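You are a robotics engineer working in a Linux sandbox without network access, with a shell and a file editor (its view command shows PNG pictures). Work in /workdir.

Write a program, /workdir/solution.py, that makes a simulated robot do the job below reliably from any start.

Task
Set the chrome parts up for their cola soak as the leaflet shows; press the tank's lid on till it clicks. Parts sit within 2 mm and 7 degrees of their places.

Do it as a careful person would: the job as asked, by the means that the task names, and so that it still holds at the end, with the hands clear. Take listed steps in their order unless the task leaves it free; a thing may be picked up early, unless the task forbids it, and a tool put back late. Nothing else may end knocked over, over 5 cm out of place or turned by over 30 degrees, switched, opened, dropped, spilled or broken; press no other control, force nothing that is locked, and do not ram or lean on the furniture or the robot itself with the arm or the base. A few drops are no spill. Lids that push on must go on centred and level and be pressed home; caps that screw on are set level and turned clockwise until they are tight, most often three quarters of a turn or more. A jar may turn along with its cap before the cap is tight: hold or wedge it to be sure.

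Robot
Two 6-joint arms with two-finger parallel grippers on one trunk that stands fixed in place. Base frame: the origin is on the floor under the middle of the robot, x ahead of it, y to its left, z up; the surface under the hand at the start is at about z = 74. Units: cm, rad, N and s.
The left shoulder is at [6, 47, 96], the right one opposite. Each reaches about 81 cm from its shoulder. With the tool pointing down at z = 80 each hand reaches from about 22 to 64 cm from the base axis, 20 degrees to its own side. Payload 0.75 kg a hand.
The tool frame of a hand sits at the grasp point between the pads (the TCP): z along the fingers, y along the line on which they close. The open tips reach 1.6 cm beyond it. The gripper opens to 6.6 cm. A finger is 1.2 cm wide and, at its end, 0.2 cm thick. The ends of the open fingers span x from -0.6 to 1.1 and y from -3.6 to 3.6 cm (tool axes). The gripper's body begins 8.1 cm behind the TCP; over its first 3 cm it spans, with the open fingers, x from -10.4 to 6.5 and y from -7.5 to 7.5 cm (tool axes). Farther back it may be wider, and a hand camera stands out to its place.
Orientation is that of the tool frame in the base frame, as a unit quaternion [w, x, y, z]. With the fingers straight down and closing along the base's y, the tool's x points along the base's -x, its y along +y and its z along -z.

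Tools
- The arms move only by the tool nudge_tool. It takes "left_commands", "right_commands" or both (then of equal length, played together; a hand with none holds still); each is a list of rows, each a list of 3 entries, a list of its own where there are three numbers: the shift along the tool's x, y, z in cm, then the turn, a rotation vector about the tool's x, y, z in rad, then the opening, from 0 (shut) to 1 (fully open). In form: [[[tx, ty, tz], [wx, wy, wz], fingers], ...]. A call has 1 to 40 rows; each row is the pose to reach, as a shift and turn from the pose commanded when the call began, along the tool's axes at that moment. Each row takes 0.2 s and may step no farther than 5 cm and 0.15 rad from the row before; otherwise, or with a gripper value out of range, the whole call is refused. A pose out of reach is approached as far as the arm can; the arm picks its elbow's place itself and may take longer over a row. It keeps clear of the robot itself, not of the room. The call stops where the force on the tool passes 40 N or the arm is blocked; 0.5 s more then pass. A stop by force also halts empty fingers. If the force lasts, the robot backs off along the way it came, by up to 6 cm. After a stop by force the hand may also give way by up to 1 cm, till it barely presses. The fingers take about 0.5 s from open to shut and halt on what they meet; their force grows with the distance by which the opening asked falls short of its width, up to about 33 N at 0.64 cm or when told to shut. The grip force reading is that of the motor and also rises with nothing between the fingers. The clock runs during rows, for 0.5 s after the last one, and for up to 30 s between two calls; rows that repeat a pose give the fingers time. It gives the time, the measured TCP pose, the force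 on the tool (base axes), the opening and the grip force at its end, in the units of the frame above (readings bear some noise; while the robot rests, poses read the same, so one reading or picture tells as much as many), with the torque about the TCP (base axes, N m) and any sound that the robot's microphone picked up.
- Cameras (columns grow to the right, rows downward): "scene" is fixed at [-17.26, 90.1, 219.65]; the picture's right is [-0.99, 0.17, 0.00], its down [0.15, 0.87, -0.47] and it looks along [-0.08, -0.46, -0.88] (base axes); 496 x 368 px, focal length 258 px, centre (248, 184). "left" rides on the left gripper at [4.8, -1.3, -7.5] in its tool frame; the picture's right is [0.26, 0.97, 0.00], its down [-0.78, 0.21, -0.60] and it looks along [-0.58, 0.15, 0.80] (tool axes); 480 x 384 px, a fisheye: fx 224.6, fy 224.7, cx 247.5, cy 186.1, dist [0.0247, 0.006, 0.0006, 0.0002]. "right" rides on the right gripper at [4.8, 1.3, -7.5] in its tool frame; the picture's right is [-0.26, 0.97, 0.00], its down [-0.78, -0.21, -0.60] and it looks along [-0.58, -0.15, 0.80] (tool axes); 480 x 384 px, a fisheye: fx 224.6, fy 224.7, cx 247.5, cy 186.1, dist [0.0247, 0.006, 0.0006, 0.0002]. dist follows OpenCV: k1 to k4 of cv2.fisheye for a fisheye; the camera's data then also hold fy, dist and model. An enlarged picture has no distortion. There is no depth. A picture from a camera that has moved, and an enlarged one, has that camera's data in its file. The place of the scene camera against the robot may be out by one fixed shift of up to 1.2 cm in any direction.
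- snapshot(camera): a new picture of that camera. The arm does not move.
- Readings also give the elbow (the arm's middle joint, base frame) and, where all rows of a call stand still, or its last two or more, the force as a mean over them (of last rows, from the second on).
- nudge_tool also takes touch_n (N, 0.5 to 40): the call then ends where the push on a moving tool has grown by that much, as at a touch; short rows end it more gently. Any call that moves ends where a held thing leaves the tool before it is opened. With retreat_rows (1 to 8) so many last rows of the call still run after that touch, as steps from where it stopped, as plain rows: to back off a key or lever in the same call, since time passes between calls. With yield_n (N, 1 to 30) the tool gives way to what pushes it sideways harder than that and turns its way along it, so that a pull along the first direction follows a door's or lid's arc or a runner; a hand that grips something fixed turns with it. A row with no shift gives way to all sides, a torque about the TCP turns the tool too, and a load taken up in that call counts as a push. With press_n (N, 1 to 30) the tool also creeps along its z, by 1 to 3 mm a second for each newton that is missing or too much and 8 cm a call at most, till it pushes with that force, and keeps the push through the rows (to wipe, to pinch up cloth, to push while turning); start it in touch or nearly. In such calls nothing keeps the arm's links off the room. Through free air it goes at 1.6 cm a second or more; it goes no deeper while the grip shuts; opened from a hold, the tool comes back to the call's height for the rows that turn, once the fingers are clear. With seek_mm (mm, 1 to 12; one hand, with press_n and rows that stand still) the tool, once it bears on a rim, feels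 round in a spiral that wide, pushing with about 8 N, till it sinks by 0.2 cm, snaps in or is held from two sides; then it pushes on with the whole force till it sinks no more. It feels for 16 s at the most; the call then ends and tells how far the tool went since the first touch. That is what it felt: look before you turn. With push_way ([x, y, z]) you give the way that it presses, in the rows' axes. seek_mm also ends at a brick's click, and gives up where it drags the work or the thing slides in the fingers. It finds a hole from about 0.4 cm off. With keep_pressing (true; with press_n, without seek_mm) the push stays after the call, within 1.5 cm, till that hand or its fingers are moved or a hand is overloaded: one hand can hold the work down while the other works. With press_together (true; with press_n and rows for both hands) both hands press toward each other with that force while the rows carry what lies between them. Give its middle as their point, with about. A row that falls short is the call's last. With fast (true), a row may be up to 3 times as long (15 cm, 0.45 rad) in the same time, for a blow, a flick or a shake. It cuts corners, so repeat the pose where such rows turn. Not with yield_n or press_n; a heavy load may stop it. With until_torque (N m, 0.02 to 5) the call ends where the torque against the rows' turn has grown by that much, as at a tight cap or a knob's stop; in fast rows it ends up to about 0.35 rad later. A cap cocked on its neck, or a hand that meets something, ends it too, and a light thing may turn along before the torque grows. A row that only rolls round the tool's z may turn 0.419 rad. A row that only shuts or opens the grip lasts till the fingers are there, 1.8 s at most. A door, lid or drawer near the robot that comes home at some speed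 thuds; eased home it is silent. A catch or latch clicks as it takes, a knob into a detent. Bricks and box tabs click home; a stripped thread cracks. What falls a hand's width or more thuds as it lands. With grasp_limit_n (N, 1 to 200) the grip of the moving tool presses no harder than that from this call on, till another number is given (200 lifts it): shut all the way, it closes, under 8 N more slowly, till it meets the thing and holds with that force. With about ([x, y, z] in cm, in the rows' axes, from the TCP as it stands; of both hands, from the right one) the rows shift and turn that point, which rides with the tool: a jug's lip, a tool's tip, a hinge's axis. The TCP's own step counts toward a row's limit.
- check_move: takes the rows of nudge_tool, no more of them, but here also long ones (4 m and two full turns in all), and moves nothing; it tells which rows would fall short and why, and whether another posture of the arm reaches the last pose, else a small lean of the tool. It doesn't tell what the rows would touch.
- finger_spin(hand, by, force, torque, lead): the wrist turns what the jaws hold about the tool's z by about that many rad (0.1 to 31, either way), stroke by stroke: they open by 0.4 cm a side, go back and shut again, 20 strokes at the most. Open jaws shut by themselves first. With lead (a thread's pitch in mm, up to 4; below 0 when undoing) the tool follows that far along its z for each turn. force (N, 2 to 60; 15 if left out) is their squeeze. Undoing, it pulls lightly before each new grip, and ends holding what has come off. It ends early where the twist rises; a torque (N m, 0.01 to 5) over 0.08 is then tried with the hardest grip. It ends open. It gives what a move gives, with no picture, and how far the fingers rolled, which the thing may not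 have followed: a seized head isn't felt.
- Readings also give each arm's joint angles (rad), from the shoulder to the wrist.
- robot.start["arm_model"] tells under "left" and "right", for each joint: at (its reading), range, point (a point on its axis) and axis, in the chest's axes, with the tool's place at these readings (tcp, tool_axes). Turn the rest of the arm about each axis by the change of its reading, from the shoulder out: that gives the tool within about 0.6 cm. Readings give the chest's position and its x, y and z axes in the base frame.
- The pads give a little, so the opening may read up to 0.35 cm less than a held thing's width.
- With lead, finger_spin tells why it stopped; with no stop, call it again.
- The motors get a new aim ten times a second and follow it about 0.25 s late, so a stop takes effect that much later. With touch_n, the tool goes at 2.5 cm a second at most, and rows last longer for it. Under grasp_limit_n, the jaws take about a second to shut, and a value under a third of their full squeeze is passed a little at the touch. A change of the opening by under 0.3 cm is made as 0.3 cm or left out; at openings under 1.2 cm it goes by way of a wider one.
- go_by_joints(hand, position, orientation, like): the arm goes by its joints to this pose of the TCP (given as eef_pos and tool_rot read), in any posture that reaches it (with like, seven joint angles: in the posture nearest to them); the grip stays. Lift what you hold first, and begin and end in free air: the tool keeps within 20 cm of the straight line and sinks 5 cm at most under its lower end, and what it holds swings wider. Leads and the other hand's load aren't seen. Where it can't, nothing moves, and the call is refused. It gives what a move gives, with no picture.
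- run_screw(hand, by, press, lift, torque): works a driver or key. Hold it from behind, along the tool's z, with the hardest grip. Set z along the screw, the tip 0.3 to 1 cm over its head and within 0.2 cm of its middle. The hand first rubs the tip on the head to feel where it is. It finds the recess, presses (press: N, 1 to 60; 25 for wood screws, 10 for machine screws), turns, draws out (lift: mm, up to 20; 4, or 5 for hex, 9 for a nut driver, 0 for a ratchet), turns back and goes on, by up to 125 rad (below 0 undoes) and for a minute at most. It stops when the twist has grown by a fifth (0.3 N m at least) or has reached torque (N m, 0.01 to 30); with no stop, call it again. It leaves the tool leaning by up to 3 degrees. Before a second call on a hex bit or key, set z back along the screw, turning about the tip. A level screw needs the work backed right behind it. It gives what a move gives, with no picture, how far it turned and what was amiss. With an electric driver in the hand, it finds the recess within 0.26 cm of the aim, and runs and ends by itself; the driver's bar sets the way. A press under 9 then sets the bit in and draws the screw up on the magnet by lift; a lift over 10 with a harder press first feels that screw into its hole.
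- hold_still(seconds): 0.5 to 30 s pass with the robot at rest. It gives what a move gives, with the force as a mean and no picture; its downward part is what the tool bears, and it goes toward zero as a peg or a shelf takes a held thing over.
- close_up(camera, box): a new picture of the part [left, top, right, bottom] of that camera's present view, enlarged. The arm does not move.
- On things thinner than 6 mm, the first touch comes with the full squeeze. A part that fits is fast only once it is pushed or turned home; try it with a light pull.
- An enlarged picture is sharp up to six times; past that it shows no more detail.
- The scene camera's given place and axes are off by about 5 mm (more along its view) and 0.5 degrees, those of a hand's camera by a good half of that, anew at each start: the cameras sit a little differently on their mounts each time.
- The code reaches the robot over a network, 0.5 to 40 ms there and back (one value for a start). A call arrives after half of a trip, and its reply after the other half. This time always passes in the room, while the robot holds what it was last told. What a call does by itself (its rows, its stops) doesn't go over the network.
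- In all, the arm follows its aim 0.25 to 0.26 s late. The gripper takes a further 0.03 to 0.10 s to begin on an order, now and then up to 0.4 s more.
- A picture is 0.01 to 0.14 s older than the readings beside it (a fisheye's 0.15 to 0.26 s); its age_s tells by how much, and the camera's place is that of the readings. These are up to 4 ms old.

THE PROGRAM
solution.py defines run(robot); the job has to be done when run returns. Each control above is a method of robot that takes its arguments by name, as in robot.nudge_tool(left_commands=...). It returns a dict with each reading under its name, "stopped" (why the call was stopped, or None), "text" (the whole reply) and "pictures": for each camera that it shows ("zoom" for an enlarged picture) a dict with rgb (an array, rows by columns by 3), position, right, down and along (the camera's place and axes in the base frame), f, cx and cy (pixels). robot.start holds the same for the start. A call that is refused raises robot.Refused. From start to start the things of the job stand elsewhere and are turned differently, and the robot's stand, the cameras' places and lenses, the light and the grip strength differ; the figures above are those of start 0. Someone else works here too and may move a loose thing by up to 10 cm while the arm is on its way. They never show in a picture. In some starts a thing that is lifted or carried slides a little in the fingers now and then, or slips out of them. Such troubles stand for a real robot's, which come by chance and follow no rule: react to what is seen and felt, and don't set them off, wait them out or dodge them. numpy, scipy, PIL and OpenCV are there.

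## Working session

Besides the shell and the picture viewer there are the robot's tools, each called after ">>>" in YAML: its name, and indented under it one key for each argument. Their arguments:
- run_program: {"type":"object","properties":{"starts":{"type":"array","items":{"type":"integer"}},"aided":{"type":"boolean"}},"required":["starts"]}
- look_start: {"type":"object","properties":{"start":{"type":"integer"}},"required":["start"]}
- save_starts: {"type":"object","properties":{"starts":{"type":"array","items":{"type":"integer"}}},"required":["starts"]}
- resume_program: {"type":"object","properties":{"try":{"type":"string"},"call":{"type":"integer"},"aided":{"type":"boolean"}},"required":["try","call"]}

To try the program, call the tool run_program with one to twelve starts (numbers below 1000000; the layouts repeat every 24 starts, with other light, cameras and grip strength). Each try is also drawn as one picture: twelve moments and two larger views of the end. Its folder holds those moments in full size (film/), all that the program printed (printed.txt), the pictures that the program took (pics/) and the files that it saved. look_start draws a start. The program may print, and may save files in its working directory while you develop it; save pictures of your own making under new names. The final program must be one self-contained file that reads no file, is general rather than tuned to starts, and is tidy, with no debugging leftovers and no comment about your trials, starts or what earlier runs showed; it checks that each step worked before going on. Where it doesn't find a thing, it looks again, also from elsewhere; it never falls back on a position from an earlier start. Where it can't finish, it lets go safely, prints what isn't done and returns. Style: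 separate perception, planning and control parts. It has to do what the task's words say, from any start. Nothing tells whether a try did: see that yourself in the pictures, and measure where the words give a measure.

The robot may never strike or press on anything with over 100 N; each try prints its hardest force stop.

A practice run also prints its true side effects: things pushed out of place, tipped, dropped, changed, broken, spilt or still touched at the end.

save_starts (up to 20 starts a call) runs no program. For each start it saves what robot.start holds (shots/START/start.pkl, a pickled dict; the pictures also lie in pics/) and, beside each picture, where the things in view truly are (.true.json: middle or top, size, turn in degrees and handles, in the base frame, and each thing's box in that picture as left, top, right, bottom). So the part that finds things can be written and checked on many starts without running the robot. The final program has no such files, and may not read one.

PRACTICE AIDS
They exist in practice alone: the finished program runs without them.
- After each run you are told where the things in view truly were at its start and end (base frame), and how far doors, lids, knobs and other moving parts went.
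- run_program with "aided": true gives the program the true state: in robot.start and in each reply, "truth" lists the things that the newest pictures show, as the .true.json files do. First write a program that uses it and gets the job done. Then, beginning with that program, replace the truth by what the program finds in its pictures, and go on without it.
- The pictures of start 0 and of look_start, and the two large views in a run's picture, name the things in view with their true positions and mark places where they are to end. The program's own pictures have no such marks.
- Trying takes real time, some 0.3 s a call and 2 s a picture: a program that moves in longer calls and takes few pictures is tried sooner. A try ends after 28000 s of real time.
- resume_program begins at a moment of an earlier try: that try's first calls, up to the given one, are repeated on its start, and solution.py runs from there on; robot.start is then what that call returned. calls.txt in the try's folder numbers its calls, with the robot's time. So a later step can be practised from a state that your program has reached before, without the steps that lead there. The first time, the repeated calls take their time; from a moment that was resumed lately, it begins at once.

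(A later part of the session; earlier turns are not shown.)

```bash
cd /workdir && cat lg.sh sel.sh ins.sh; ./sel.sh 032_start23 457 600 220
```

```text
#!/bin/sh
# short log: lg.sh RUN
grep -v -e anchor -e CHECK -e '\] fit' -e '\] settle' -e pushed -e '\] sunk' -e release -e STATE runs/$1/log.txt | cut -c1-${2:-170}
#!/bin/sh
awk -v a=$2 -v b=$3 '{n=substr($1,2)+0} n>=a&&n<=b' runs/$1/log.txt | grep -v -e CHECK -e 'anchor True' | cut -c1-${4:-200}
#!/bin/sh
# sink results per insertion
for r in "$@"; do echo -n "$r: "; awk '/\] (insert|close_lid) /{printf " | %s",substr($4,1,3); f=1} /\] (release|put_away)/{if(f&&$2=="put_away")printf " FAIL"; f=0} /\] sunk/{if(f)printf " %s",$3} /STOP/{printf " STOP"}END{print ""}' $r/log.txt; done
[457] fit tank q0.61 seen 187 (-0.4 0.1 -0.8 mm; 0.0 0.2 0.3 deg)
[457] fit rack q0.60 seen 377 (0.7 -0.0 1.1 mm; -0.3 0.1 -0.3 deg)
[457] fit rim q0.63 seen 36 (-0.4 -0.1 -0.0 mm; 0.3 -0.3 0.0 deg)
[457] fit rim q0.63 seen 36 (-0.3 0.0 -0.1 mm; 0.5 -0.6 0.0 deg)
[457] fit rim q0.73 seen 47 (0.1 0.1 0.2 mm; 0.1 -0.3 0.0 deg)
[457] fit rim q0.73 seen 47 (0.2 0.1 0.3 mm; 0.1 -0.7 0.0 deg)
[457] height rim 0.01 (-0.4 -0.1 -0.0 mm; 0.3 -0.3 0.0 deg)
[457] height rim 0.03 (0.1 0.1 0.2 mm; 0.1 -0.3 0.0 deg)
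[457] STATE ack(0.13 -0.01 0.57 -1/0) rim(-4.69 -0.04 0.40 15/0) rim(4.69 0.01 0.42 15/0)
[457] pick right grille 0.2 tilt 6
[462] fit grille q0.70 seen 27 (-0.1 0.1 0.0 mm; -0.0 0.1 -0.1 deg)
[462] fit grille q0.69 seen 27 (-0.1 0.1 0.0 mm; -0.0 0.1 -0.1 deg)
[464] settle 0 0.12 (0.5 -1.1 0.1 mm; -0.0 0.2 -0.2 deg)
[465] settle 1 0.16 (-1.2 -1.0 -1.0 mm; -0.3 0.8 -0.1 deg)
[466] settle 1 0.07 (-0.2 0.6 0.1 mm; 0.1 0.7 -0.1 deg)
[468] insert right grille grille 
[474] fit grille held q0.65 seen 16 (0.3 -0.2 0.2 mm; -0.3 -0.1 -0.5 deg)
[474] fit grille held q0.71 seen 15 (0.2 -3.3 -2.1 mm; -4.9 0.3 -0.7 deg)
[475] fit rack q0.64 seen 120 (-0.0 -0.3 0.6 mm; 0.3 -0.1 0.0 deg)
[476] settle 1 0.15 (0.7 -1.3 -0.5 mm; -0.5 0.2 -0.1 deg)
[482] settle 3 0.10 (-0.0 0.9 0.7 mm; 0.2 0.1 -0.2 deg)
[485] fit grille held q0.76 seen 15 (0.3 0.3 -0.4 mm; 0.4 -0.3 -0.1 deg)
[485] fit grille held q0.77 seen 15 (0.3 0.3 -0.7 mm; 0.4 -0.3 -0.1 deg)
[485] fit rack q0.64 seen 92 (0.0 0.2 0.5 mm; 0.2 -0.1 0.1 deg)
[489] settle 4 0.08 (-0.7 -0.1 -0.0 mm; 0.3 -0.1 0.1 deg)
[497] sunk 0.04 0.8 0.4 9.6 | -1.5 -1.8 6.7 p2.6 F1 | -0.1 -0.7 3.9 p0.6 F0 | -0.2 -0.5 1.7 | 0.2 0.1 0.4 | 0.7 0.6 0.5 | -0.4 -0.2 0.5 p2.6 F3 | -0.5 -0.3 0.4 p5.2 F6
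[500] fit grille held q0.69 seen 11 (0.1 0.0 -0.1 mm; 0.1 0.1 -0.1 deg)
[500] fit grille held q0.68 seen 11 (0.1 0.3 0.2 mm; -1.0 0.1 -0.1 deg)
[500] fit rack q0.59 seen 93 (-0.6 -0.1 0.5 mm; 0.2 0.0 -0.3 deg)
[500] height grille 0.04 (-0.1 0.2 0.3 mm; 0.1 0.5 0.1 deg)
[500] release right grille rack
[505] STATE ack(0.16 -0.08 0.55 -1/0) rim(-4.69 -0.04 0.40 15/0) lle(0.00 3.60 0.40 0/0) rim(4.69 0.01 0.42 15/0)
[505] check_load
[516] fit tank q0.53 seen 192 (0.4 -0.2 -0.4 mm; 0.3 0.0 0.1 deg)
[516] fit rack q0.52 seen 328 (0.1 0.3 0.1 mm; -0.1 -0.5 -0.0 deg)
[516] fit rim q0.60 seen 48 (-0.3 0.0 0.2 mm; 0.1 -0.1 -0.0 deg)
[516] fit rim q0.60 seen 48 (-0.2 0.1 0.2 mm; 0.3 -0.3 -0.0 deg)
[516] fit grille q0.50 seen 31 (1.7 0.3 0.1 mm; 0.9 0.6 -1.7 deg)
[516] fit grille q0.54 seen 31 (1.8 0.4 0.2 mm; 3.7 0.0 -0.1 deg)
[516] fit rim q0.62 seen 47 (0.1 0.2 -0.1 mm; -0.4 0.1 -0.0 deg)
[516] fit rim q0.63 seen 47 (0.2 -0.1 -0.3 mm; -1.3 0.1 -0.0 deg)
[516] height rim 0.02 (-0.3 0.0 0.2 mm; 0.1 -0.1 -0.0 deg)
[516] height grille 0.26 (1.8 0.4 0.2 mm; 3.7 0.0 -0.1 deg)
[516] height rim 0.01 (0.1 0.2 -0.1 mm; -0.4 0.1 -0.0 deg)
[516] STATE ack(0.13 -0.07 0.56 -1/1) rim(-4.70 -0.03 0.42 15/0) lle(-0.05 3.78 0.42 -0/4) rim(4.68 0.01 0.39 15/0)
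[516] pick right bumper 0.3 tilt 5
[522] fit bumper q0.47 seen 49 (-0.8 -2.1 -0.3 mm; -3.0 1.3 0.1 deg)
[522] fit bumper q0.47 seen 49 (-0.8 -2.1 -0.4 mm; -3.1 1.3 0.1 deg)
[525] settle 1 0.10 (0.8 0.5 0.7 mm; -0.4 0.4 0.2 deg)
[529] settle 4 0.07 (0.5 0.0 0.8 mm; -0.9 0.9 0.1 deg)
[530] settle 1 0.09 (-0.7 0.2 0.4 mm; -1.0 1.3 -0.0 deg)
[532] insert right bumper bumper 
[538] anchor False (0.0 0.0 0.0 mm; 0.0 0.0 0.0 deg)
[539] fit bumper held q0.57 seen 34 (1.4 0.0 0.4 mm; 0.2 -2.3 0.0 deg)
[539] fit bumper held q0.57 seen 33 (1.5 0.0 0.4 mm; 0.2 -2.5 0.0 deg)
[540] fit rack q0.64 seen 151 (-0.3 -0.3 0.9 mm; -0.0 -0.3 -0.1 deg)
[541] settle 1 0.12 (-1.1 -0.2 -0.9 mm; -0.2 -0.3 -0.3 deg)
[547] settle 3 0.09 (-0.4 -0.2 -0.0 mm; -1.0 0.3 0.1 deg)
[549] anchor False (0.0 0.0 0.0 mm; 0.0 0.0 0.0 deg)
[550] fit bumper held q0.53 seen 33 (-0.8 0.1 0.8 mm; 0.4 2.1 -0.1 deg)
[550] fit bumper held q0.54 seen 33 (-0.7 0.1 1.0 mm; 0.4 2.7 -0.0 deg)
[550] fit rack q0.61 seen 89 (-0.3 0.5 0.6 mm; -0.1 -0.1 0.1 deg)
[554] settle 4 0.09 (0.4 0.6 1.2 mm; -0.1 0.0 -0.1 deg)
[563] sunk 0.05 0.5 0.6 10.4 | 0.4 0.5 10.1 | -1.4 -1.2 7.9 p2.6 F1 | 1.3 0.9 7.4 p0.6 F0 | 0.8 0.4 7.0 p3.2 F2 | -0.3 -0.8 4.7 p5.8 F0 | -0.4 -0.5 0.7 p3.8 F1 | -0.1 -0.2 0.5 p1.8 F3 | -0.1 -0.1 0.5 p4.4 F6
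[566] fit bumper held q0.52 seen 22 (0.6 0.1 -0.4 mm; 0.3 -1.1 0.1 deg)
[566] fit bumper held q0.53 seen 21 (1.8 0.0 -0.6 mm; -0.0 -5.7 -0.1 deg)
[566] fit rack q0.59 seen 81 (0.0 -0.8 0.5 mm; -0.2 -0.2 0.1 deg)
[566] height bumper 0.08 (0.5 0.4 0.1 mm; -0.7 -0.6 0.2 deg)
[566] release right bumper rack
[571] STATE ack(0.19 -0.12 0.55 -1/0) rim(-4.70 -0.03 0.42 15/0) lle(-0.05 3.78 0.42 -0/4) per(0.00 -3.60 0.40 0/0) rim(4.68 0.01 0.39 15/0)
[571] check_load
[582] fit tank q0.60 seen 198 (-0.1 -0.0 0.2 mm; 0.1 -0.2 -0.0 deg)
[582] fit rack q0.58 seen 305 (0.6 -0.5 0.3 mm; 0.2 0.2 -0.1 deg)
[582] fit rim q0.61 seen 48 (-0.4 -0.0 0.2 mm; 0.1 -0.3 -0.0 deg)
[582] fit rim q0.62 seen 48 (-0.2 0.0 0.3 mm; 0.2 -0.7 -0.0 deg)
[582] fit grille q0.53 seen 38 (1.4 -0.1 0.3 mm; 0.9 0.5 -1.8 deg)
[582] fit grille q0.61 seen 39 (0.1 2.1 2.8 mm; 4.9 0.2 0.7 deg)
[582] fit bumper q0.46 seen 73 (0.4 0.3 -0.4 mm; 0.0 0.0 -0.0 deg)
[582] fit bumper q0.47 seen 73 (0.4 0.2 -1.1 mm; -0.3 0.1 -0.0 deg)
[582] fit rim q0.66 seen 47 (-0.1 0.2 0.0 mm; -0.5 -0.3 -0.0 deg)
[582] fit rim q0.67 seen 47 (0.1 -0.0 -0.1 mm; -1.2 -0.7 -0.0 deg)
[582] height rim 0.03 (-0.4 -0.0 0.2 mm; 0.1 -0.3 -0.0 deg)
[582] height grille 0.60 (0.1 2.1 2.8 mm; 4.9 0.2 0.7 deg)
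[582] height bumper -0.04 (0.4 0.3 -0.4 mm; 0.0 0.0 -0.0 deg)
[582] height rim 0.02 (-0.1 0.2 0.0 mm; -0.5 -0.3 -0.0 deg)
[593] fit tank q0.58 seen 380 (-0.0 0.2 0.2 mm; -0.2 -0.0 -0.0 deg)
[593] fit rack q0.58 seen 592 (-0.0 0.0 -0.0 mm; -0.2 -0.0 -0.1 deg)
[593] fit rim q0.61 seen 92 (-0.3 -0.1 0.2 mm; 0.3 -0.5 0.0 deg)
[593] fit rim q0.61 seen 92 (-0.2 -0.1 0.2 mm; 0.2 -0.9 0.0 deg)
[593] fit grille q0.54 seen 69 (1.3 -0.3 0.3 mm; 0.7 0.8 -1.9 deg)
[593] fit grille q0.59 seen 70 (0.0 2.2 3.0 mm; 5.2 0.3 0.9 deg)
[593] fit bumper q0.51 seen 143 (0.5 0.1 -0.5 mm; 0.2 0.1 0.1 deg)
[593] fit bumper q0.51 seen 143 (0.6 0.1 -0.8 mm; 0.2 0.1 0.1 deg)
[593] fit rim q0.66 seen 94 (0.1 0.2 0.1 mm; -0.0 -0.5 0.0 deg)
[593] fit rim q0.66 seen 94 (0.2 0.3 0.1 mm; -0.0 -0.7 0.0 deg)
[593] height rim 0.04 (-0.3 -0.1 0.2 mm; 0.3 -0.5 0.0 deg)
[593] height grille 0.65 (0.0 2.2 3.0 mm; 5.2 0.3 0.9 deg)
[593] height bumper -0.03 (0.5 0.1 -0.5 mm; 0.2 0.1 0.1 deg)
[593] height rim 0.03 (0.1 0.2 0.1 mm; -0.0 -0.5 0.0 deg)
[593] STATE ack(0.23 -0.06 0.57 -1/0) rim(-4.69 -0.03 0.42 15/1) per(-0.01 -3.55 0.35 0/0) rim(4.68 0.01 0.41 15/0)
[593] make_room 
[593] STATE ack(0.23 -0.06 0.57 -1/0) lid(59.90 -32.71 74.59 90/0) nel(36.52 -29.08 74.03 -0/3) ank(44.74 -8.57 74.53 -91/0) and(45.40 -30.73 74.59 -0/0) rim(-4.69 -0.03 0.42 15/1) lle(-0.22 3.59 0.70 1/5) per(-0.01 -3.5
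[593] bring_tank
[593] STATE ack(0.23 -0.06 0.57 -1/0) rim(-4.69 -0.03 0.42 15/1) per(-0.01 -3.55 0.35 0/0) rim(4.68 0.01 0.41 15/0)
[593] make_room 
[593] STATE ack(0.23 -0.06 0.57 -1/0) lid(59.90 -32.71 74.59 90/0) nel(36.52 -29.08 74.03 -0/3) ank(44.74 -8.57 74.53 -91/0) and(45.40 -30.73 74.59 -0/0) rim(-4.69 -0.03 0.42 15/1) lle(-0.22 3.59 0.70 1/5) per(-0.01 -3.5
[593] bring_tank
[593] STATE ack(0.23 -0.06 0.57 -1/0) rim(-4.69 -0.03 0.42 15/1) per(-0.01 -3.55 0.35 0/0) rim(4.68 0.01 0.41 15/0)
[593] make_room 
[593] STATE ack(0.23 -0.06 0.57 -1/0) lid(59.90 -32.71 74.59 90/0) nel(36.52 -29.08 74.03 -0/3) ank(44.74 -8.57 74.53 -91/0) and(45.40 -30.73 74.59 -0/0) rim(-4.69 -0.03 0.42 15/1) lle(-0.22 3.59 0.70 1/5) per(-0.01 -3.5
[593] bring_tank
[593] STATE ack(0.23 -0.06 0.57 -1/0) rim(-4.69 -0.03 0.42 15/1) per(-0.01 -3.55 0.35 0/0) rim(4.68 0.01 0.41 15/0)
[593] make_room 
[593] STATE ack(0.23 -0.06 0.57 -1/0) lid(59.90 -32.71 74.59 90/0) nel(36.52 -29.08 74.03 -0/3) ank(44.74 -8.57 74.53 -91/0) and(45.40 -30.73 74.59 -0/0) rim(-4.69 -0.03 0.42 15/1) lle(-0.22 3.59 0.70 1/5) per(-0.01 -3.5
[593] bring_tank
[593] STATE ack(0.23 -0.06 0.57 -1/0) rim(-4.69 -0.03 0.42 15/1) per(-0.01 -3.55 0.35 0/0) rim(4.68 0.01 0.41 15/0)
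[593] make_room 
[593] STATE ack(0.23 -0.06 0.57 -1/0) lid(59.90 -32.71 74.59 90/0) nel(36.52 -29.08 74.03 -0/3) ank(44.74 -8.57 74.53 -91/0) and(45.40 -30.73 74.59 -0/0) rim(-4.69 -0.03 0.42 15/1) lle(-0.22 3.59 0.70 1/5) per(-0.01 -3.5
[593] bring_tank
[593] STATE ack(0.23 -0.06 0.57 -1/0) rim(-4.69 -0.03 0.42 15/1) per(-0.01 -3.55 0.35 0/0) rim(4.68 0.01 0.41 15/0)
[593] make_room 
[593] STATE ack(0.23 -0.06 0.57 -1/0) lid(59.90 -32.71 74.59 90/0) nel(36.52 -29.08 74.03 -0/3) ank(44.74 -8.57 74.53 -91/0) and(45.40 -30.73 74.59 -0/0) rim(-4.69 -0.03 0.42 15/1) lle(-0.22 3.59 0.70 1/5) per(-0.01 -3.5
[593] bring_tank
[593] STATE ack(0.23 -0.06 0.57 -1/0) rim(-4.69 -0.03 0.42 15/1) per(-0.01 -3.55 0.35 0/0) rim(4.68 0.01 0.41 15/0)
[593] make_room 
[593] STATE ack(0.23 -0.06 0.57 -1/0) lid(59.90 -32.71 74.59 90/0) nel(36.52 -29.08 74.03 -0/3) ank(44.74 -8.57 74.53 -91/0) and(45.40 -30.73 74.59 -0/0) rim(-4.69 -0.03 0.42 15/1) lle(-0.22 3.59 0.70 1/5) per(-0.01 -3.5
[593] bring_tank
[593] STATE ack(0.23 -0.06 0.57 -1/0) rim(-4.69 -0.03 0.42 15/1) per(-0.01 -3.55 0.35 0/0) rim(4.68 0.01 0.41 15/0)
[593] make_room 
[593] STATE ack(0.23 -0.06 0.57 -1/0) lid(59.90 -32.71 74.59 90/0) nel(36.52 -29.08 74.03 -0/3) ank(44.74 -8.57 74.53 -91/0) and(45.40 -30.73 74.59 -0/0) rim(-4.69 -0.03 0.42 15/1) lle(-0.22 3.59 0.70 1/5) per(-0.01 -3.5
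[593] bring_tank
[593] STATE ack(0.23 -0.06 0.57 -1/0) rim(-4.69 -0.03 0.42 15/1) per(-0.01 -3.55 0.35 0/0) rim(4.68 0.01 0.41 15/0)
[593] make_room 
[593] STATE ack(0.23 -0.06 0.57 -1/0) lid(59.90 -32.71 74.59 90/0) nel(36.52 -29.08 74.03 -0/3) ank(44.74 -8.57 74.53 -91/0) and(45.40 -30.73 74.59 -0/0) rim(-4.69 -0.03 0.42 15/1) lle(-0.22 3.59 0.70 1/5) per(-0.01 -3.5
[593] bring_tank
[593] STATE ack(0.23 -0.06 0.57 -1/0) rim(-4.69 -0.03 0.42 15/1) per(-0.01 -3.55 0.35 0/0) rim(4.68 0.01 0.41 15/0)
[593] make_room 
[593] STATE ack(0.23 -0.06 0.57 -1/0) lid(59.90 -32.71 74.59 90/0) nel(36.52 -29.08 74.03 -0/3) ank(44.74 -8.57 74.53 -91/0) and(45.40 -30.73 74.59 -0/0) rim(-4.69 -0.03 0.42 15/1) lle(-0.22 3.59 0.70 1/5) per(-0.01 -3.5
[593] bring_tank
[593] STATE ack(0.23 -0.06 0.57 -1/0) rim(-4.69 -0.03 0.42 15/1) per(-0.01 -3.55 0.35 0/0) rim(4.68 0.01 0.41 15/0)
[593] make_room 
[593] STATE ack(0.23 -0.06 0.57 -1/0) lid(59.90 -32.71 74.59 90/0) nel(36.52 -29.08 74.03 -0/3) ank(44.74 -8.57 74.53 -91/0) and(45.40 -30.73 74.59 -0/0) rim(-4.69 -0.03 0.42 15/1) lle(-0.22 3.59 0.70 1/5) per(-0.01 -3.5
[593] bring_tank
[593] STATE ack(0.23 -0.06 0.57 -1/0) rim(-4.69 -0.03 0.42 15/1) per(-0.01 -3.55 0.35 0/0) rim(4.68 0.01 0.41 15/0)
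[593] make_room 
[593] STATE ack(0.23 -0.06 0.57 -1/0) lid(59.90 -32.71 74.59 90/0) nel(36.52 -29.08 74.03 -0/3) ank(44.74 -8.57 74.53 -91/0) and(45.40 -30.73 74.59 -0/0) rim(-4.69 -0.03 0.42 15/1) lle(-0.22 3.59 0.70 1/5) per(-0.01 -3.5
[593] bring_tank
[593] STATE ack(0.23 -0.06 0.57 -1/0) rim(-4.69 -0.03 0.42 15/1) per(-0.01 -3.55 0.35 0/0) rim(4.68 0.01 0.41 15/0)
[593] make_room 
[593] STATE ack(0.23 -0.06 0.57 -1/0) lid(59.90 -32.71 74.59 90/0) nel(36.52 -29.08 74.03 -0/3) ank(44.74 -8.57 74.53 -91/0) and(45.40 -30.73 74.59 -0/0) rim(-4.69 -0.03 0.42 15/1) lle(-0.22 3.59 0.70 1/5) per(-0.01 -3.5
[593] bring_tank
[593] STATE ack(0.23 -0.06 0.57 -1/0) rim(-4.69 -0.03 0.42 15/1) per(-0.01 -3.55 0.35 0/0) rim(4.68 0.01 0.41 15/0)
[593] make_room 
[593] STATE ack(0.23 -0.06 0.57 -1/0) lid(59.90 -32.71 74.59 90/0) nel(36.52 -29.08 74.03 -0/3) ank(44.74 -8.57 74.53 -91/0) and(45.40 -30.73 74.59 -0/0) rim(-4.69 -0.03 0.42 15/1) lle(-0.22 3.59 0.70 1/5) per(-0.01 -3.5
[593] bring_tank
[593] STATE ack(0.23 -0.06 0.57 -1/0) rim(-4.69 -0.03 0.42 15/1) per(-0.01 -3.55 0.35 0/0) rim(4.68 0.01 0.41 15/0)
[593] make_room 
[593] STATE ack(0.23 -0.06 0.57 -1/0) lid(59.90 -32.71 74.59 90/0) nel(36.52 -29.08 74.03 -0/3) ank(44.74 -8.57 74.53 -91/0) and(45.40 -30.73 74.59 -0/0) rim(-4.69 -0.03 0.42 15/1) lle(-0.22 3.59 0.70 1/5) per(-0.01 -3.5
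[593] bring_tank
[593] STATE ack(0.23 -0.06 0.57 -1/0) rim(-4.69 -0.03 0.42 15/1) per(-0.01 -3.55 0.35 0/0) rim(4.68 0.01 0.41 15/0)
[593] make_room 
[593] STATE ack(0.23 -0.06 0.57 -1/0) lid(59.90 -32.71 74.59 90/0) nel(36.52 -29.08 74.03 -0/3) ank(44.74 -8.57 74.53 -91/0) and(45.40 -30.73 74.59 -0/0) rim(-4.69 -0.03 0.42 15/1) lle(-0.22 3.59 0.70 1/5) per(-0.01 -3.5
[593] bring_tank
[593] STATE ack(0.23 -0.06 0.57 -1/0) rim(-4.69 -0.03 0.42 15/1) per(-0.01 -3.55 0.35 0/0) rim(4.68 0.01 0.41 15/0)
[593] make_room 
[593] STATE ack(0.23 -0.06 0.57 -1/0) lid(59.90 -32.71 74.59 90/0) nel(36.52 -29.08 74.03 -0/3) ank(44.74 -8.57 74.53 -91/0) and(45.40 -30.73 74.59 -0/0) rim(-4.69 -0.03 0.42 15/1) lle(-0.22 3.59 0.70 1/5) per(-0.01 -3.5
[593] bring_tank
[593] STATE ack(0.23 -0.06 0.57 -1/0) rim(-4.69 -0.03 0.42 15/1) per(-0.01 -3.55 0.35 0/0) rim(4.68 0.01 0.41 15/0)
[593] make_room 
[593] STATE ack(0.23 -0.06 0.57 -1/0) lid(59.90 -32.71 74.59 90/0) nel(36.52 -29.08 74.03 -0/3) ank(44.74 -8.57 74.53 -91/0) and(45.40 -30.73 74.59 -0/0) rim(-4.69 -0.03 0.42 15/1) lle(-0.22 3.59 0.70 1/5) per(-0.01 -3.5
[593] bring_tank
[593] STATE ack(0.23 -0.06 0.57 -1/0) rim(-4.69 -0.03 0.42 15/1) per(-0.01 -3.55 0.35 0/0) rim(4.68 0.01 0.41 15/0)
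[593] make_room 
[593] STATE ack(0.23 -0.06 0.57 -1/0) lid(59.90 -32.71 74.59 90/0) nel(36.52 -29.08 74.03 -0/3) ank(44.74 -8.57 74.53 -91/0) and(45.40 -30.73 74.59 -0/0) rim(-4.69 -0.03 0.42 15/1) lle(-0.22 3.59 0.70 1/5) per(-0.01 -3.5
[593] bring_tank
[593] STATE ack(0.23 -0.06 0.57 -1/0) rim(-4.69 -0.03 0.42 15/1) per(-0.01 -3.55 0.35 0/0) rim(4.68 0.01 0.41 15/0)
[593] make_room 
[593] STATE ack(0.23 -0.06 0.57 -1/0) lid(59.90 -32.71 74.59 90/0) nel(36.52 -29.08 74.03 -0/3) ank(44.74 -8.57 74.53 -91/0) and(45.40 -30.73 74.59 -0/0) rim(-4.69 -0.03 0.42 15/1) lle(-0.22 3.59 0.70 1/5) per(-0.01 -3.5
[593] bring_tank
[593] STATE ack(0.23 -0.06 0.57 -1/0) rim(-4.69 -0.03 0.42 15/1) per(-0.01 -3.55 0.35 0/0) rim(4.68 0.01 0.41 15/0)
[593] make_room 
[593] STATE ack(0.23 -0.06 0.57 -1/0) lid(59.90 -32.71 74.59 90/0) nel(36.52 -29.08 74.03 -0/3) ank(44.74 -8.57 74.53 -91/0) and(45.40 -30.73 74.59 -0/0) rim(-4.69 -0.03 0.42 15/1) lle(-0.22 3.59 0.70 1/5) per(-0.01 -3.5
[593] bring_tank
[593] STATE ack(0.23 -0.06 0.57 -1/0) rim(-4.69 -0.03 0.42 15/1) per(-0.01 -3.55 0.35 0/0) rim(4.68 0.01 0.41 15/0)
[593] make_room 
[593] STATE ack(0.23 -0.06 0.57 -1/0) lid(59.90 -32.71 74.59 90/0) nel(36.52 -29.08 74.03 -0/3) ank(44.74 -8.57 74.53 -91/0) and(45.40 -30.73 74.59 -0/0) rim(-4.69 -0.03 0.42 15/1) lle(-0.22 3.59 0.70 1/5) per(-0.01 -3.5
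[593] bring_tank
[593] STATE ack(0.23 -0.06 0.57 -1/0) rim(-4.69 -0.03 0.42 15/1) per(-0.01 -3.55 0.35 0/0) rim(4.68 0.01 0.41 15/0)
[593] make_room 
[593] STATE ack(0.23 -0.06 0.57 -1/0) lid(59.90 -32.71 74.59 90/0) nel(36.52 -29.08 74.03 -0/3) ank(44.74 -8.57 74.53 -91/0) and(45.40 -30.73 74.59 -0/0) rim(-4.69 -0.03 0.42 15/1) lle(-0.22 3.59 0.70 1/5) per(-0.01 -3.5
[593] bring_tank
[593] STATE ack(0.23 -0.06 0.57 -1/0) rim(-4.69 -0.03 0.42 15/1) per(-0.01 -3.55 0.35 0/0) rim(4.68 0.01 0.41 15/0)
[593] make_room 
[593] STATE ack(0.23 -0.06 0.57 -1/0) lid(59.90 -32.71 74.59 90/0) nel(36.52 -29.08 74.03 -0/3) ank(44.74 -8.57 74.53 -91/0) and(45.40 -30.73 74.59 -0/0) rim(-4.69 -0.03 0.42 15/1) lle(-0.22 3.59 0.70 1/5) per(-0.01 -3.5
[593] bring_tank
[593] STATE ack(0.23 -0.06 0.57 -1/0) rim(-4.69 -0.03 0.42 15/1) per(-0.01 -3.55 0.35 0/0) rim(4.68 0.01 0.41 15/0)
[593] make_room 
[593] STATE ack(0.23 -0.06 0.57 -1/0) lid(59.90 -32.71 74.59 90/0) nel(36.52 -29.08 74.03 -0/3) ank(44.74 -8.57 74.53 -91/0) and(45.40 -30.73 74.59 -0/0) rim(-4.69 -0.03 0.42 15/1) lle(-0.22 3.59 0.70 1/5) per(-0.01 -3.5
[593] bring_tank
[593] STATE ack(0.23 -0.06 0.57 -1/0) rim(-4.69 -0.03 0.42 15/1) per(-0.01 -3.55 0.35 0/0) rim(4.68 0.01 0.41 15/0)
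[593] make_room 
[593] STATE ack(0.23 -0.06 0.57 -1/0) lid(59.90 -32.71 74.59 90/0) nel(36.52 -29.08 74.03 -0/3) ank(44.74 -8.57 74.53 -91/0) and(45.40 -30.73 74.59 -0/0) rim(-4.69 -0.03 0.42 15/1) lle(-0.22 3.59 0.70 1/5) per(-0.01 -3.5
[593] bring_tank
[593] STATE ack(0.23 -0.06 0.57 -1/0) rim(-4.69 -0.03 0.42 15/1) per(-0.01 -3.55 0.35 0/0) rim(4.68 0.01 0.41 15/0)
[593] make_room 
[593] STATE ack(0.23 -0.06 0.57 -1/0) lid(59.90 -32.71 74.59 90/0) nel(36.52 -29.08 74.03 -0/3) ank(44.74 -8.57 74.53 -91/0) and(45.40 -30.73 74.59 -0/0) rim(-4.69 -0.03 0.42 15/1) lle(-0.22 3.59 0.70 1/5) per(-0.01 -3.5
[593] bring_tank
[593] STATE ack(0.23 -0.06 0.57 -1/0) rim(-4.69 -0.03 0.42 15/1) per(-0.01 -3.55 0.35 0/0) rim(4.68 0.01 0.41 15/0)
[593] make_room 
[593] STATE ack(0.23 -0.06 0.57 -1/0) lid(59.90 -32.71 74.59 90/0) nel(36.52 -29.08 74.03 -0/3) ank(44.74 -8.57 74.53 -91/0) and(45.40 -30.73 74.59 -0/0) rim(-4.69 -0.03 0.42 15/1) lle(-0.22 3.59 0.70 1/5) per(-0.01 -3.5
[593] bring_tank
[593] STATE ack(0.23 -0.06 0.57 -1/0) rim(-4.69 -0.03 0.42 15/1) per(-0.01 -3.55 0.35 0/0) rim(4.68 0.01 0.41 15/0)
[593] make_room 
[593] STATE ack(0.23 -0.06 0.57 -1/0) lid(59.90 -32.71 74.59 90/0) nel(36.52 -29.08 74.03 -0/3) ank(44.74 -8.57 74.53 -91/0) and(45.40 -30.73 74.59 -0/0) rim(-4.69 -0.03 0.42 15/1) lle(-0.22 3.59 0.70 1/5) per(-0.01 -3.5
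[593] bring_tank
[593] STATE ack(0.23 -0.06 0.57 -1/0) rim(-4.69 -0.03 0.42 15/1) per(-0.01 -3.55 0.35 0/0) rim(4.68 0.01 0.41 15/0)
[593] make_room 
[593] STATE ack(0.23 -0.06 0.57 -1/0) lid(59.90 -32.71 74.59 90/0) nel(36.52 -29.08 74.03 -0/3) ank(44.74 -8.57 74.53 -91/0) and(45.40 -30.73 74.59 -0/0) rim(-4.69 -0.03 0.42 15/1) lle(-0.22 3.59 0.70 1/5) per(-0.01 -3.5
[593] bring_tank
[593] STATE ack(0.23 -0.06 0.57 -1/0) rim(-4.69 -0.03 0.42 15/1) per(-0.01 -3.55 0.35 0/0) rim(4.68 0.01 0.41 15/0)
[593] make_room 
[593] STATE ack(0.23 -0.06 0.57 -1/0) lid(59.90 -32.71 74.59 90/0) nel(36.52 -29.08 74.03 -0/3) ank(44.74 -8.57 74.53 -91/0) and(45.40 -30.73 74.59 -0/0) rim(-4.69 -0.03 0.42 15/1) lle(-0.22 3.59 0.70 1/5) per(-0.01 -3.5
[593] bring_tank
[593] STATE ack(0.23 -0.06 0.57 -1/0) rim(-4.69 -0.03 0.42 15/1) per(-0.01 -3.55 0.35 0/0) rim(4.68 0.01 0.41 15/0)
[593] make_room 
[593] STATE ack(0.23 -0.06 0.57 -1/0) lid(59.90 -32.71 74.59 90/0) nel(36.52 -29.08 74.03 -0/3) ank(44.74 -8.57 74.53 -91/0) and(45.40 -30.73 74.59 -0/0) rim(-4.69 -0.03 0.42 15/1) lle(-0.22 3.59 0.70 1/5) per(-0.01 -3.5
[593] bring_tank
[593] STATE ack(0.23 -0.06 0.57 -1/0) rim(-4.69 -0.03 0.42 15/1) per(-0.01 -3.55 0.35 0/0) rim(4.68 0.01 0.41 15/0)
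[593] make_room 
[593] STATE ack(0.23 -0.06 0.57 -1/0) lid(59.90 -32.71 74.59 90/0) nel(36.52 -29.08 74.03 -0/3) ank(44.74 -8.57 74.53 -91/0) and(45.40 -30.73 74.59 -0/0) rim(-4.69 -0.03 0.42 15/1) lle(-0.22 3.59 0.70 1/5) per(-0.01 -3.5
[593] bring_tank
[593] STATE ack(0.23 -0.06 0.57 -1/0) rim(-4.69 -0.03 0.42 15/1) per(-0.01 -3.55 0.35 0/0) rim(4.68 0.01 0.41 15/0)
[593] make_room 
[593] STATE ack(0.23 -0.06 0.57 -1/0) lid(59.90 -32.71 74.59 90/0) nel(36.52 -29.08 74.03 -0/3) ank(44.74 -8.57 74.53 -91/0) and(45.40 -30.73 74.59 -0/0) rim(-4.69 -0.03 0.42 15/1) lle(-0.22 3.59 0.70 1/5) per(-0.01 -3.5
[593] bring_tank
[593] STATE ack(0.23 -0.06 0.57 -1/0) rim(-4.69 -0.03 0.42 15/1) per(-0.01 -3.55 0.35 0/0) rim(4.68 0.01 0.41 15/0)
[593] make_room 
[593] STATE ack(0.23 -0.06 0.57 -1/0) lid(59.90 -32.71 74.59 90/0) nel(36.52 -29.08 74.03 -0/3) ank(44.74 -8.57 74.53 -91/0) and(45.40 -30.73 74.59 -0/0) rim(-4.69 -0.03 0.42 15/1) lle(-0.22 3.59 0.70 1/5) per(-0.01 -3.5
[593] bring_tank
[593] STATE ack(0.23 -0.06 0.57 -1/0) rim(-4.69 -0.03 0.42 15/1) per(-0.01 -3.55 0.35 0/0) rim(4.68 0.01 0.41 15/0)
[593] make_room 
[593] STATE ack(0.23 -0.06 0.57 -1/0) lid(59.90 -32.71 74.59 90/0) nel(36.52 -29.08 74.03 -0/3) ank(44.74 -8.57 74.53 -91/0) and(45.40 -30.73 74.59 -0/0) rim(-4.69 -0.03 0.42 15/1) lle(-0.22 3.59 0.70 1/5) per(-0.01 -3.5
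[593] bring_tank
[593] STATE ack(0.23 -0.06 0.57 -1/0) rim(-4.69 -0.03 0.42 15/1) per(-0.01 -3.55 0.35 0/0) rim(4.68 0.01 0.41 15/0)
[593] make_room 
[593] STATE ack(0.23 -0.06 0.57 -1/0) lid(59.90 -32.71 74.59 90/0) nel(36.52 -29.08 74.03 -0/3) ank(44.74 -8.57 74.53 -91/0) and(45.40 -30.73 74.59 -0/0) rim(-4.69 -0.03 0.42 15/1) lle(-0.22 3.59 0.70 1/5) per(-0.01 -3.5
[593] bring_tank
[593] STATE ack(0.23 -0.06 0.57 -1/0) rim(-4.69 -0.03 0.42 15/1) per(-0.01 -3.55 0.35 0/0) rim(4.68 0.01 0.41 15/0)
[593] make_room 
[593] STATE ack(0.23 -0.06 0.57 -1/0) lid(59.90 -32.71 74.59 90/0) nel(36.52 -29.08 74.03 -0/3) ank(44.74 -8.57 74.53 -91/0) and(45.40 -30.73 74.59 -0/0) rim(-4.69 -0.03 0.42 15/1) lle(-0.22 3.59 0.70 1/5) per(-0.01 -3.5
[593] bring_tank
[593] STATE ack(0.23 -0.06 0.57 -1/0) rim(-4.69 -0.03 0.42 15/1) per(-0.01 -3.55 0.35 0/0) rim(4.68 0.01 0.41 15/0)
[593] make_room 
[593] STATE ack(0.23 -0.06 0.57 -1/0) lid(59.90 -32.71 74.59 90/0) nel(36.52 -29.08 74.03 -0/3) ank(44.74 -8.57 74.53 -91/0) and(45.40 -30.73 74.59 -0/0) rim(-4.69 -0.03 0.42 15/1) lle(-0.22 3.59 0.70 1/5) per(-0.01 -3.5
[593] bring_tank
[593] STATE ack(0.23 -0.06 0.57 -1/0) rim(-4.69 -0.03 0.42 15/1) per(-0.01 -3.55 0.35 0/0) rim(4.68 0.01 0.41 15/0)
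[593] make_room 
[593] STATE ack(0.23 -0.06 0.57 -1/0) lid(59.90 -32.71 74.59 90/0) nel(36.52 -29.08 74.03 -0/3) ank(44.74 -8.57 74.53 -91/0) and(45.40 -30.73 74.59 -0/0) rim(-4.69 -0.03 0.42 15/1) lle(-0.22 3.59 0.70 1/5) per(-0.01 -3.5
[593] bring_tank
[593] STATE ack(0.23 -0.06 0.57 -1/0) rim(-4.69 -0.03 0.42 15/1) per(-0.01 -3.55 0.35 0/0) rim(4.68 0.01 0.41 15/0)
[593] make_room 
[593] STATE ack(0.23 -0.06 0.57 -1/0) lid(59.90 -32.71 74.59 90/0) nel(36.52 -29.08 74.03 -0/3) ank(44.74 -8.57 74.53 -91/0) and(45.40 -30.73 74.59 -0/0) rim(-4.69 -0.03 0.42 15/1) lle(-0.22 3.59 0.70 1/5) per(-0.01 -3.5
[593] bring_tank
[593] STATE ack(0.23 -0.06 0.57 -1/0) rim(-4.69 -0.03 0.42 15/1) per(-0.01 -3.55 0.35 0/0) rim(4.68 0.01 0.41 15/0)
[593] make_room 
[593] STATE ack(0.23 -0.06 0.57 -1/0) lid(59.90 -32.71 74.59 90/0) nel(36.52 -29.08 74.03 -0/3) ank(44.74 -8.57 74.53 -91/0) and(45.40 -30.73 74.59 -0/0) rim(-4.69 -0.03 0.42 15/1) lle(-0.22 3.59 0.70 1/5) per(-0.01 -3.5
[593] bring_tank
[593] STATE ack(0.23 -0.06 0.57 -1/0) rim(-4.69 -0.03 0.42 15/1) per(-0.01 -3.55 0.35 0/0) rim(4.68 0.01 0.41 15/0)
```

```bash
cd /workdir && cat q10.py; python3 q10.py 032_start23 488 510
```

```text
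import pickle,sys,numpy as np
np.set_printoptions(precision=2,suppress=True,linewidth=200)
R=pickle.load(open(f'runs/{sys.argv[1]}/rec.pkl','rb'))['rec']
for n in range(int(sys.argv[2]),int(sys.argv[3])):
    name,k,rep=R[n]
    side=k.get('hand') or ('left' if 'left_commands' in k else 'right' if 'right_commands' in k else None)
    if not side or not rep: print(n,name); continue
    c=k.get(side+'_commands')
    print(n,name,side,rep[side+'_eef_pos'],rep[side+'_force'],rep[side+'_opening'],'roll',rep[side+'_joint angles'][6],len(c) if c else '')
    if c and len(sys.argv)>4: print('   ',' '.join('%.1f/%.0f'%(r[0][2],r[1][2]*57.3) for r in c))
488 go_by_joints right [48.16, -9.87, 80.57] [0.6, -0.1, -2.9] 1.1 roll 2.274 
489 go_by_joints right [48.31, -9.84, 80.56] [-1.3, -2.6, 1.1] 1.1 roll 2.276 
490 go_by_joints right [48.07, -10.04, 80.27] [-4.6, -3.6, 0.7] 1.1 roll 2.279 
491 go_by_joints right [48.22, -9.94, 79.98] [-5.5, -3.4, 0.3] 1.1 roll 2.279 
492 go_by_joints right [48.21, -9.92, 79.77] [-4.0, -2.4, -0.1] 1.1 roll 2.279 
493 go_by_joints right [48.27, -9.86, 79.63] [-2.7, -3.4, 1.4] 1.1 roll 2.278 
494 go_by_joints right [48.32, -9.81, 79.64] [-0.4, -0.5, 1.3] 1.1 roll 2.276 
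495 go_by_joints right [48.19, -9.89, 79.65] [-4.2, -3.0, 3.0] 1.1 roll 2.281 
496 go_by_joints right [48.19, -9.89, 79.64] [-5.0, -3.7, 5.7] 1.1 roll 2.281 
497 hold_still
498 snapshot
499 close_up
500 go_by_joints right [48.22, -9.87, 79.74] [-1.4, -1.1, -0.8] 1.1 roll 2.279 
501 nudge_tool right [48.33, -9.79, 79.74] [2.7, 1.6, -0.8] 2.4 roll 2.281 3
502 go_by_joints right [48.33, -9.87, 82.0] [1.3, 0.4, -2.2] 2.4 roll 2.292 
503 nudge_tool right [48.39, -9.64, 86.55] [1.1, 0.5, -2.5] 2.4 roll 2.297 4
504 nudge_tool right [48.4, -9.62, 86.66] [-0.4, 0.0, -2.3] 6.58 roll 2.297 3
505 nudge_tool right [42.66, -12.67, 89.86] [5.0, 3.6, -0.2] 6.58 roll 1.422 11
506 nudge_tool right [42.42, -12.7, 89.52] [0.6, 0.9, 2.8] 6.58 roll 1.412 2
507 hold_still
508 snapshot
509 close_up
```

```bash
cd /workdir && cat fx.py; cat src/35_fit.py; python3 fx.py 032_start23 'grille held' 470 501
```

```text
# fx.py RUN pattern [a b]: crops of the fits whose log line matches
import sys,re,cv2,numpy as np
from plot import sheet
d='runs/'+sys.argv[1]; L=[l for l in open(d+'/log.txt') if re.match(r'\[\d+\] fit ',l)]; a,b=map(int,sys.argv[3:5]) if sys.argv[3:] else (0,1e9); ims=[]; last=None
for k,l in enumerate(L):
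    n=int(l[1:l.index(']')])
    if re.search(sys.argv[2],l) and a<=n<=b and l[:20]!=last:
        last=l[:20]; im=cv2.imread(f'{d}/fits{k//24}.jpg')[...,::-1]; i,j=divmod(k%24,6); ims.append(im[i*300:i*300+300,j*300:j*300+300])
print(len(ims)); sheet(ims[:24],6)


# ======================================================================================
# Perception: fitting a shape to the edges in pictures
# ======================================================================================

def edge_features(view):
    """Brightness and two colour differences on a log scale, slightly blurred."""
    if view.features is None:
        r, g, b = np.moveaxis(np.log(view.rgb.astype(np.float32) + 14), 2, 0)
        view.features = cv2.GaussianBlur(np.dstack([(r + g + b) * 0.3, r - g, (b - g) * 0.7]), (0, 0), 0.8)
    return view.features


def sample(image, uv):
    uv = uv.astype(np.float32)
    flat = uv.reshape(len(uv), -1, 2)
    values = cv2.remap(image, flat[..., 0], flat[..., 1], cv2.INTER_LINEAR, borderMode=cv2.BORDER_REPLICATE)
    return values.reshape(uv.shape[:-1] + image.shape[2:])


def in_sight(view, points, blockers=()):
    """Which world points are in the picture and behind neither the fingers nor the blockers."""
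    local = apply(inv(view.T), points)
    uv = view.pixels(local)
    seen = ((uv > 3) & (uv < np.array(view.rgb.shape[1::-1]) - 4)).all(1) & (unit(local)[:, 2] > 0.5)
    for shape, T, margin in view.blockers + list(blockers):
        back = inv(T)
        seen[seen] = ~shape.hides(apply(back, points[seen]), apply(back, view.T[:3, 3]), margin)
    return seen


class Edges:
    """The picture edges that lie near a shape's visible edge points, as distances in cm across them."""

    PEAKS = 5

    def __init__(self, shape, T, views, spread, blockers):
        parts = [self._gather(shape, T, view, spread, blockers) for view in views]
        parts = [part for part in parts if part is not None]
        if not parts:
            raise Trouble('out of sight')
        self.J, self.offsets, self.strengths, self.lengths, self.grain, self.index = map(np.concatenate, zip(*parts))
        self.weights = self.lengths / 1.5

    def _gather(self, shape, T, view, spread, blockers):
        index = shape.visible(apply(inv(T), view.T[:3, 3]))
        index = index[in_sight(view, apply(T, shape.points[index]), blockers)]
        if len(index) < 5:
            return None
        points, tangents = apply(T, shape.points[index]), shape.tangents[index] @ T[:3, :3].T
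        across = np.cross(tangents, unit(points - view.T[:3, 3]))
        shortening = np.linalg.norm(across, axis=1)
        across = unit(across)
        J = np.hstack([across, np.cross(points - T[:3, 3], across)])
        uv = view.project(points)
        along = unit(view.project(points + 0.01 * tangents) - uv)
        normal = along[:, ::-1] * [1, -1]
        scale = ((view.project(points + 0.01 * across) - uv) * normal).sum(1) / 0.01
        normal, scale = normal * np.sign(scale)[:, None], abs(scale) + 1e-3
        reach = 2.8 * np.sqrt(((J @ spread) ** 2).sum(1)) * scale + 0.1 * scale + 2.5
        steps = np.arange(-np.ceil(min(reach.max(), 70)) - 2, np.ceil(min(reach.max(), 70)) + 2.1, 0.5)
        sideways = np.array([-1, 0, 1])[:, None] * np.clip(0.1 * scale, 1.2, 4)[:, None, None]
        spots = uv[:, None, None] + steps[:, None, None] * normal[:, None, None] + (sideways * along[:, None])[:, None]
        strips = sample(edge_features(view), spots)
        profile = strips.mean(2)
        rise = np.linalg.norm(profile[:, 4:] - profile[:, :-4], axis=2)
        slant = np.linalg.norm(strips[:, 2:-2, 2] - strips[:, 2:-2, 0], axis=2)
        before, here, after = rise[:, :-2], rise[:, 1:-1], rise[:, 2:]
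        where = steps[3:-3] + 0.25 * (before - after) / np.minimum(before - 2 * here + after, -1e-6)
        clean = np.maximum(here - 0.4 * slant[:, 1:-1], 0) * sample(view.heed, spots[:, 3:-3, 1])
        peak = (here > before) & (here >= after) & (abs(steps[3:-3]) < reach[:, None])
        strength = peak * clean ** 2 / (clean ** 2 + shape.contrast ** 2)
        best = np.argsort(-strength * np.exp(-(steps[3:-3] / reach[:, None]) ** 2), 1)[:, :self.PEAKS]
        return (J, np.take_along_axis(where, best, 1) / scale[:, None], np.take_along_axis(strength, best, 1),
                shape.lengths[index] * shortening, np.hypot(0.025, 0.45 / scale), index)

    def support(self, steps, blur):
        """For each step of the pose: how well each picture edge lies on its edge point."""
        miss = self.offsets - (steps @ self.J.T)[..., None]
        return self.strengths * np.exp(-0.5 * miss ** 2 / (self.grain ** 2 + blur ** 2)[:, None])

    def score(self, steps, blur):
        return self.support(steps, blur).max(-1) @ self.weights

    def climb(self, z, spread, pull, blurs):
        """Improves a step, spread @ z, against a unit normal prior on z about pull."""
        A = self.J @ spread
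        for blur in blurs:
            share = self.support(spread @ z, blur)
            share /= share.sum(1, keepdims=True) + 0.25
            weight = self.weights / (self.grain ** 2 + blur ** 2)
            info = A.T @ (A * (weight * share.sum(1))[:, None]) + np.eye(len(z))
            z = np.linalg.solve(info, A.T @ (weight * (share * self.offsets).sum(1)) + pull)
        return z, info


def spread_of(R, shifts, turns, about=(0, 0, 0)):
    """A pose's uncertainty as columns of steps: along and about the axes R, turning about an offset point."""
    S = np.kron(np.eye(2), R) * np.r_[np.broadcast_to(shifts, 3), np.broadcast_to(turns, 3) * DEG]
    S[:3] -= np.cross(S[3:].T, about).T
    return S


class Fit:
    """A fitted pose, the share of its visible edges that the pictures confirm, and its uncertainty."""

    def __init__(self, T, quality, seen, spread):
        self.T, self.quality, self.seen, self.spread = T, quality, seen, spread


def fit_shape(shape, guess, views, spread, blockers=(), starts=4):
    """The pose near the guess at which the shape's edges lie best on those of the pictures."""
    rng = np.random.default_rng(0)
    edges = Edges(shape, guess, views, spread, blockers)
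    size = np.sqrt(((edges.J @ spread) ** 2).sum(1).mean())
    tries = np.vstack([np.zeros(6), rng.normal(size=(400, 6)) * rng.uniform(0.5, 1.4, (400, 1))])
    scores = np.concatenate([edges.score(part @ spread.T, 0.25 * size) for part in np.array_split(tries, 8)])
    blurs = size * np.array([0.3, 0.25, 0.2, 0.15, 0.12, 0.09, 0.06, 0.04])
    climbed = [edges.climb(z, spread, np.zeros(6), blurs)[0] for z in tries[np.r_[0, np.argsort(-scores)[:4 * starts]]]]
    climbed.sort(key=lambda z: 0.25 * z @ z - edges.score(spread @ z, 0.02))
    distinct = []
    for z in climbed:
        if len(distinct) < starts and all(abs(edges.J @ spread @ (z - other)).max() > 0.08 for other in distinct):
            distinct.append(z)
    results = []
    for z in distinct:
        for blurs in ((0.08, 0.06, 0.05, 0.04, 0.03), (0.03, 0.02, 0.01, 0, 0)):
            edges = Edges(shape, moved(guess, spread @ z), views, spread * 0.02 / size, blockers)
            change, info = edges.climb(np.zeros(6), spread, -z, blurs)
            z = z + change
        quality = edges.score(spread @ change, 0.02) / edges.weights.sum()
        fit = Fit(moved(guess, spread @ z), quality, edges.lengths.sum(), spread @ np.linalg.cholesky(np.linalg.inv(info)))
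        results.append((quality - 0.25 * z @ z / max(edges.weights.sum(), 8), fit))
    return max(results, key=lambda result: result[0])[1]
3
```

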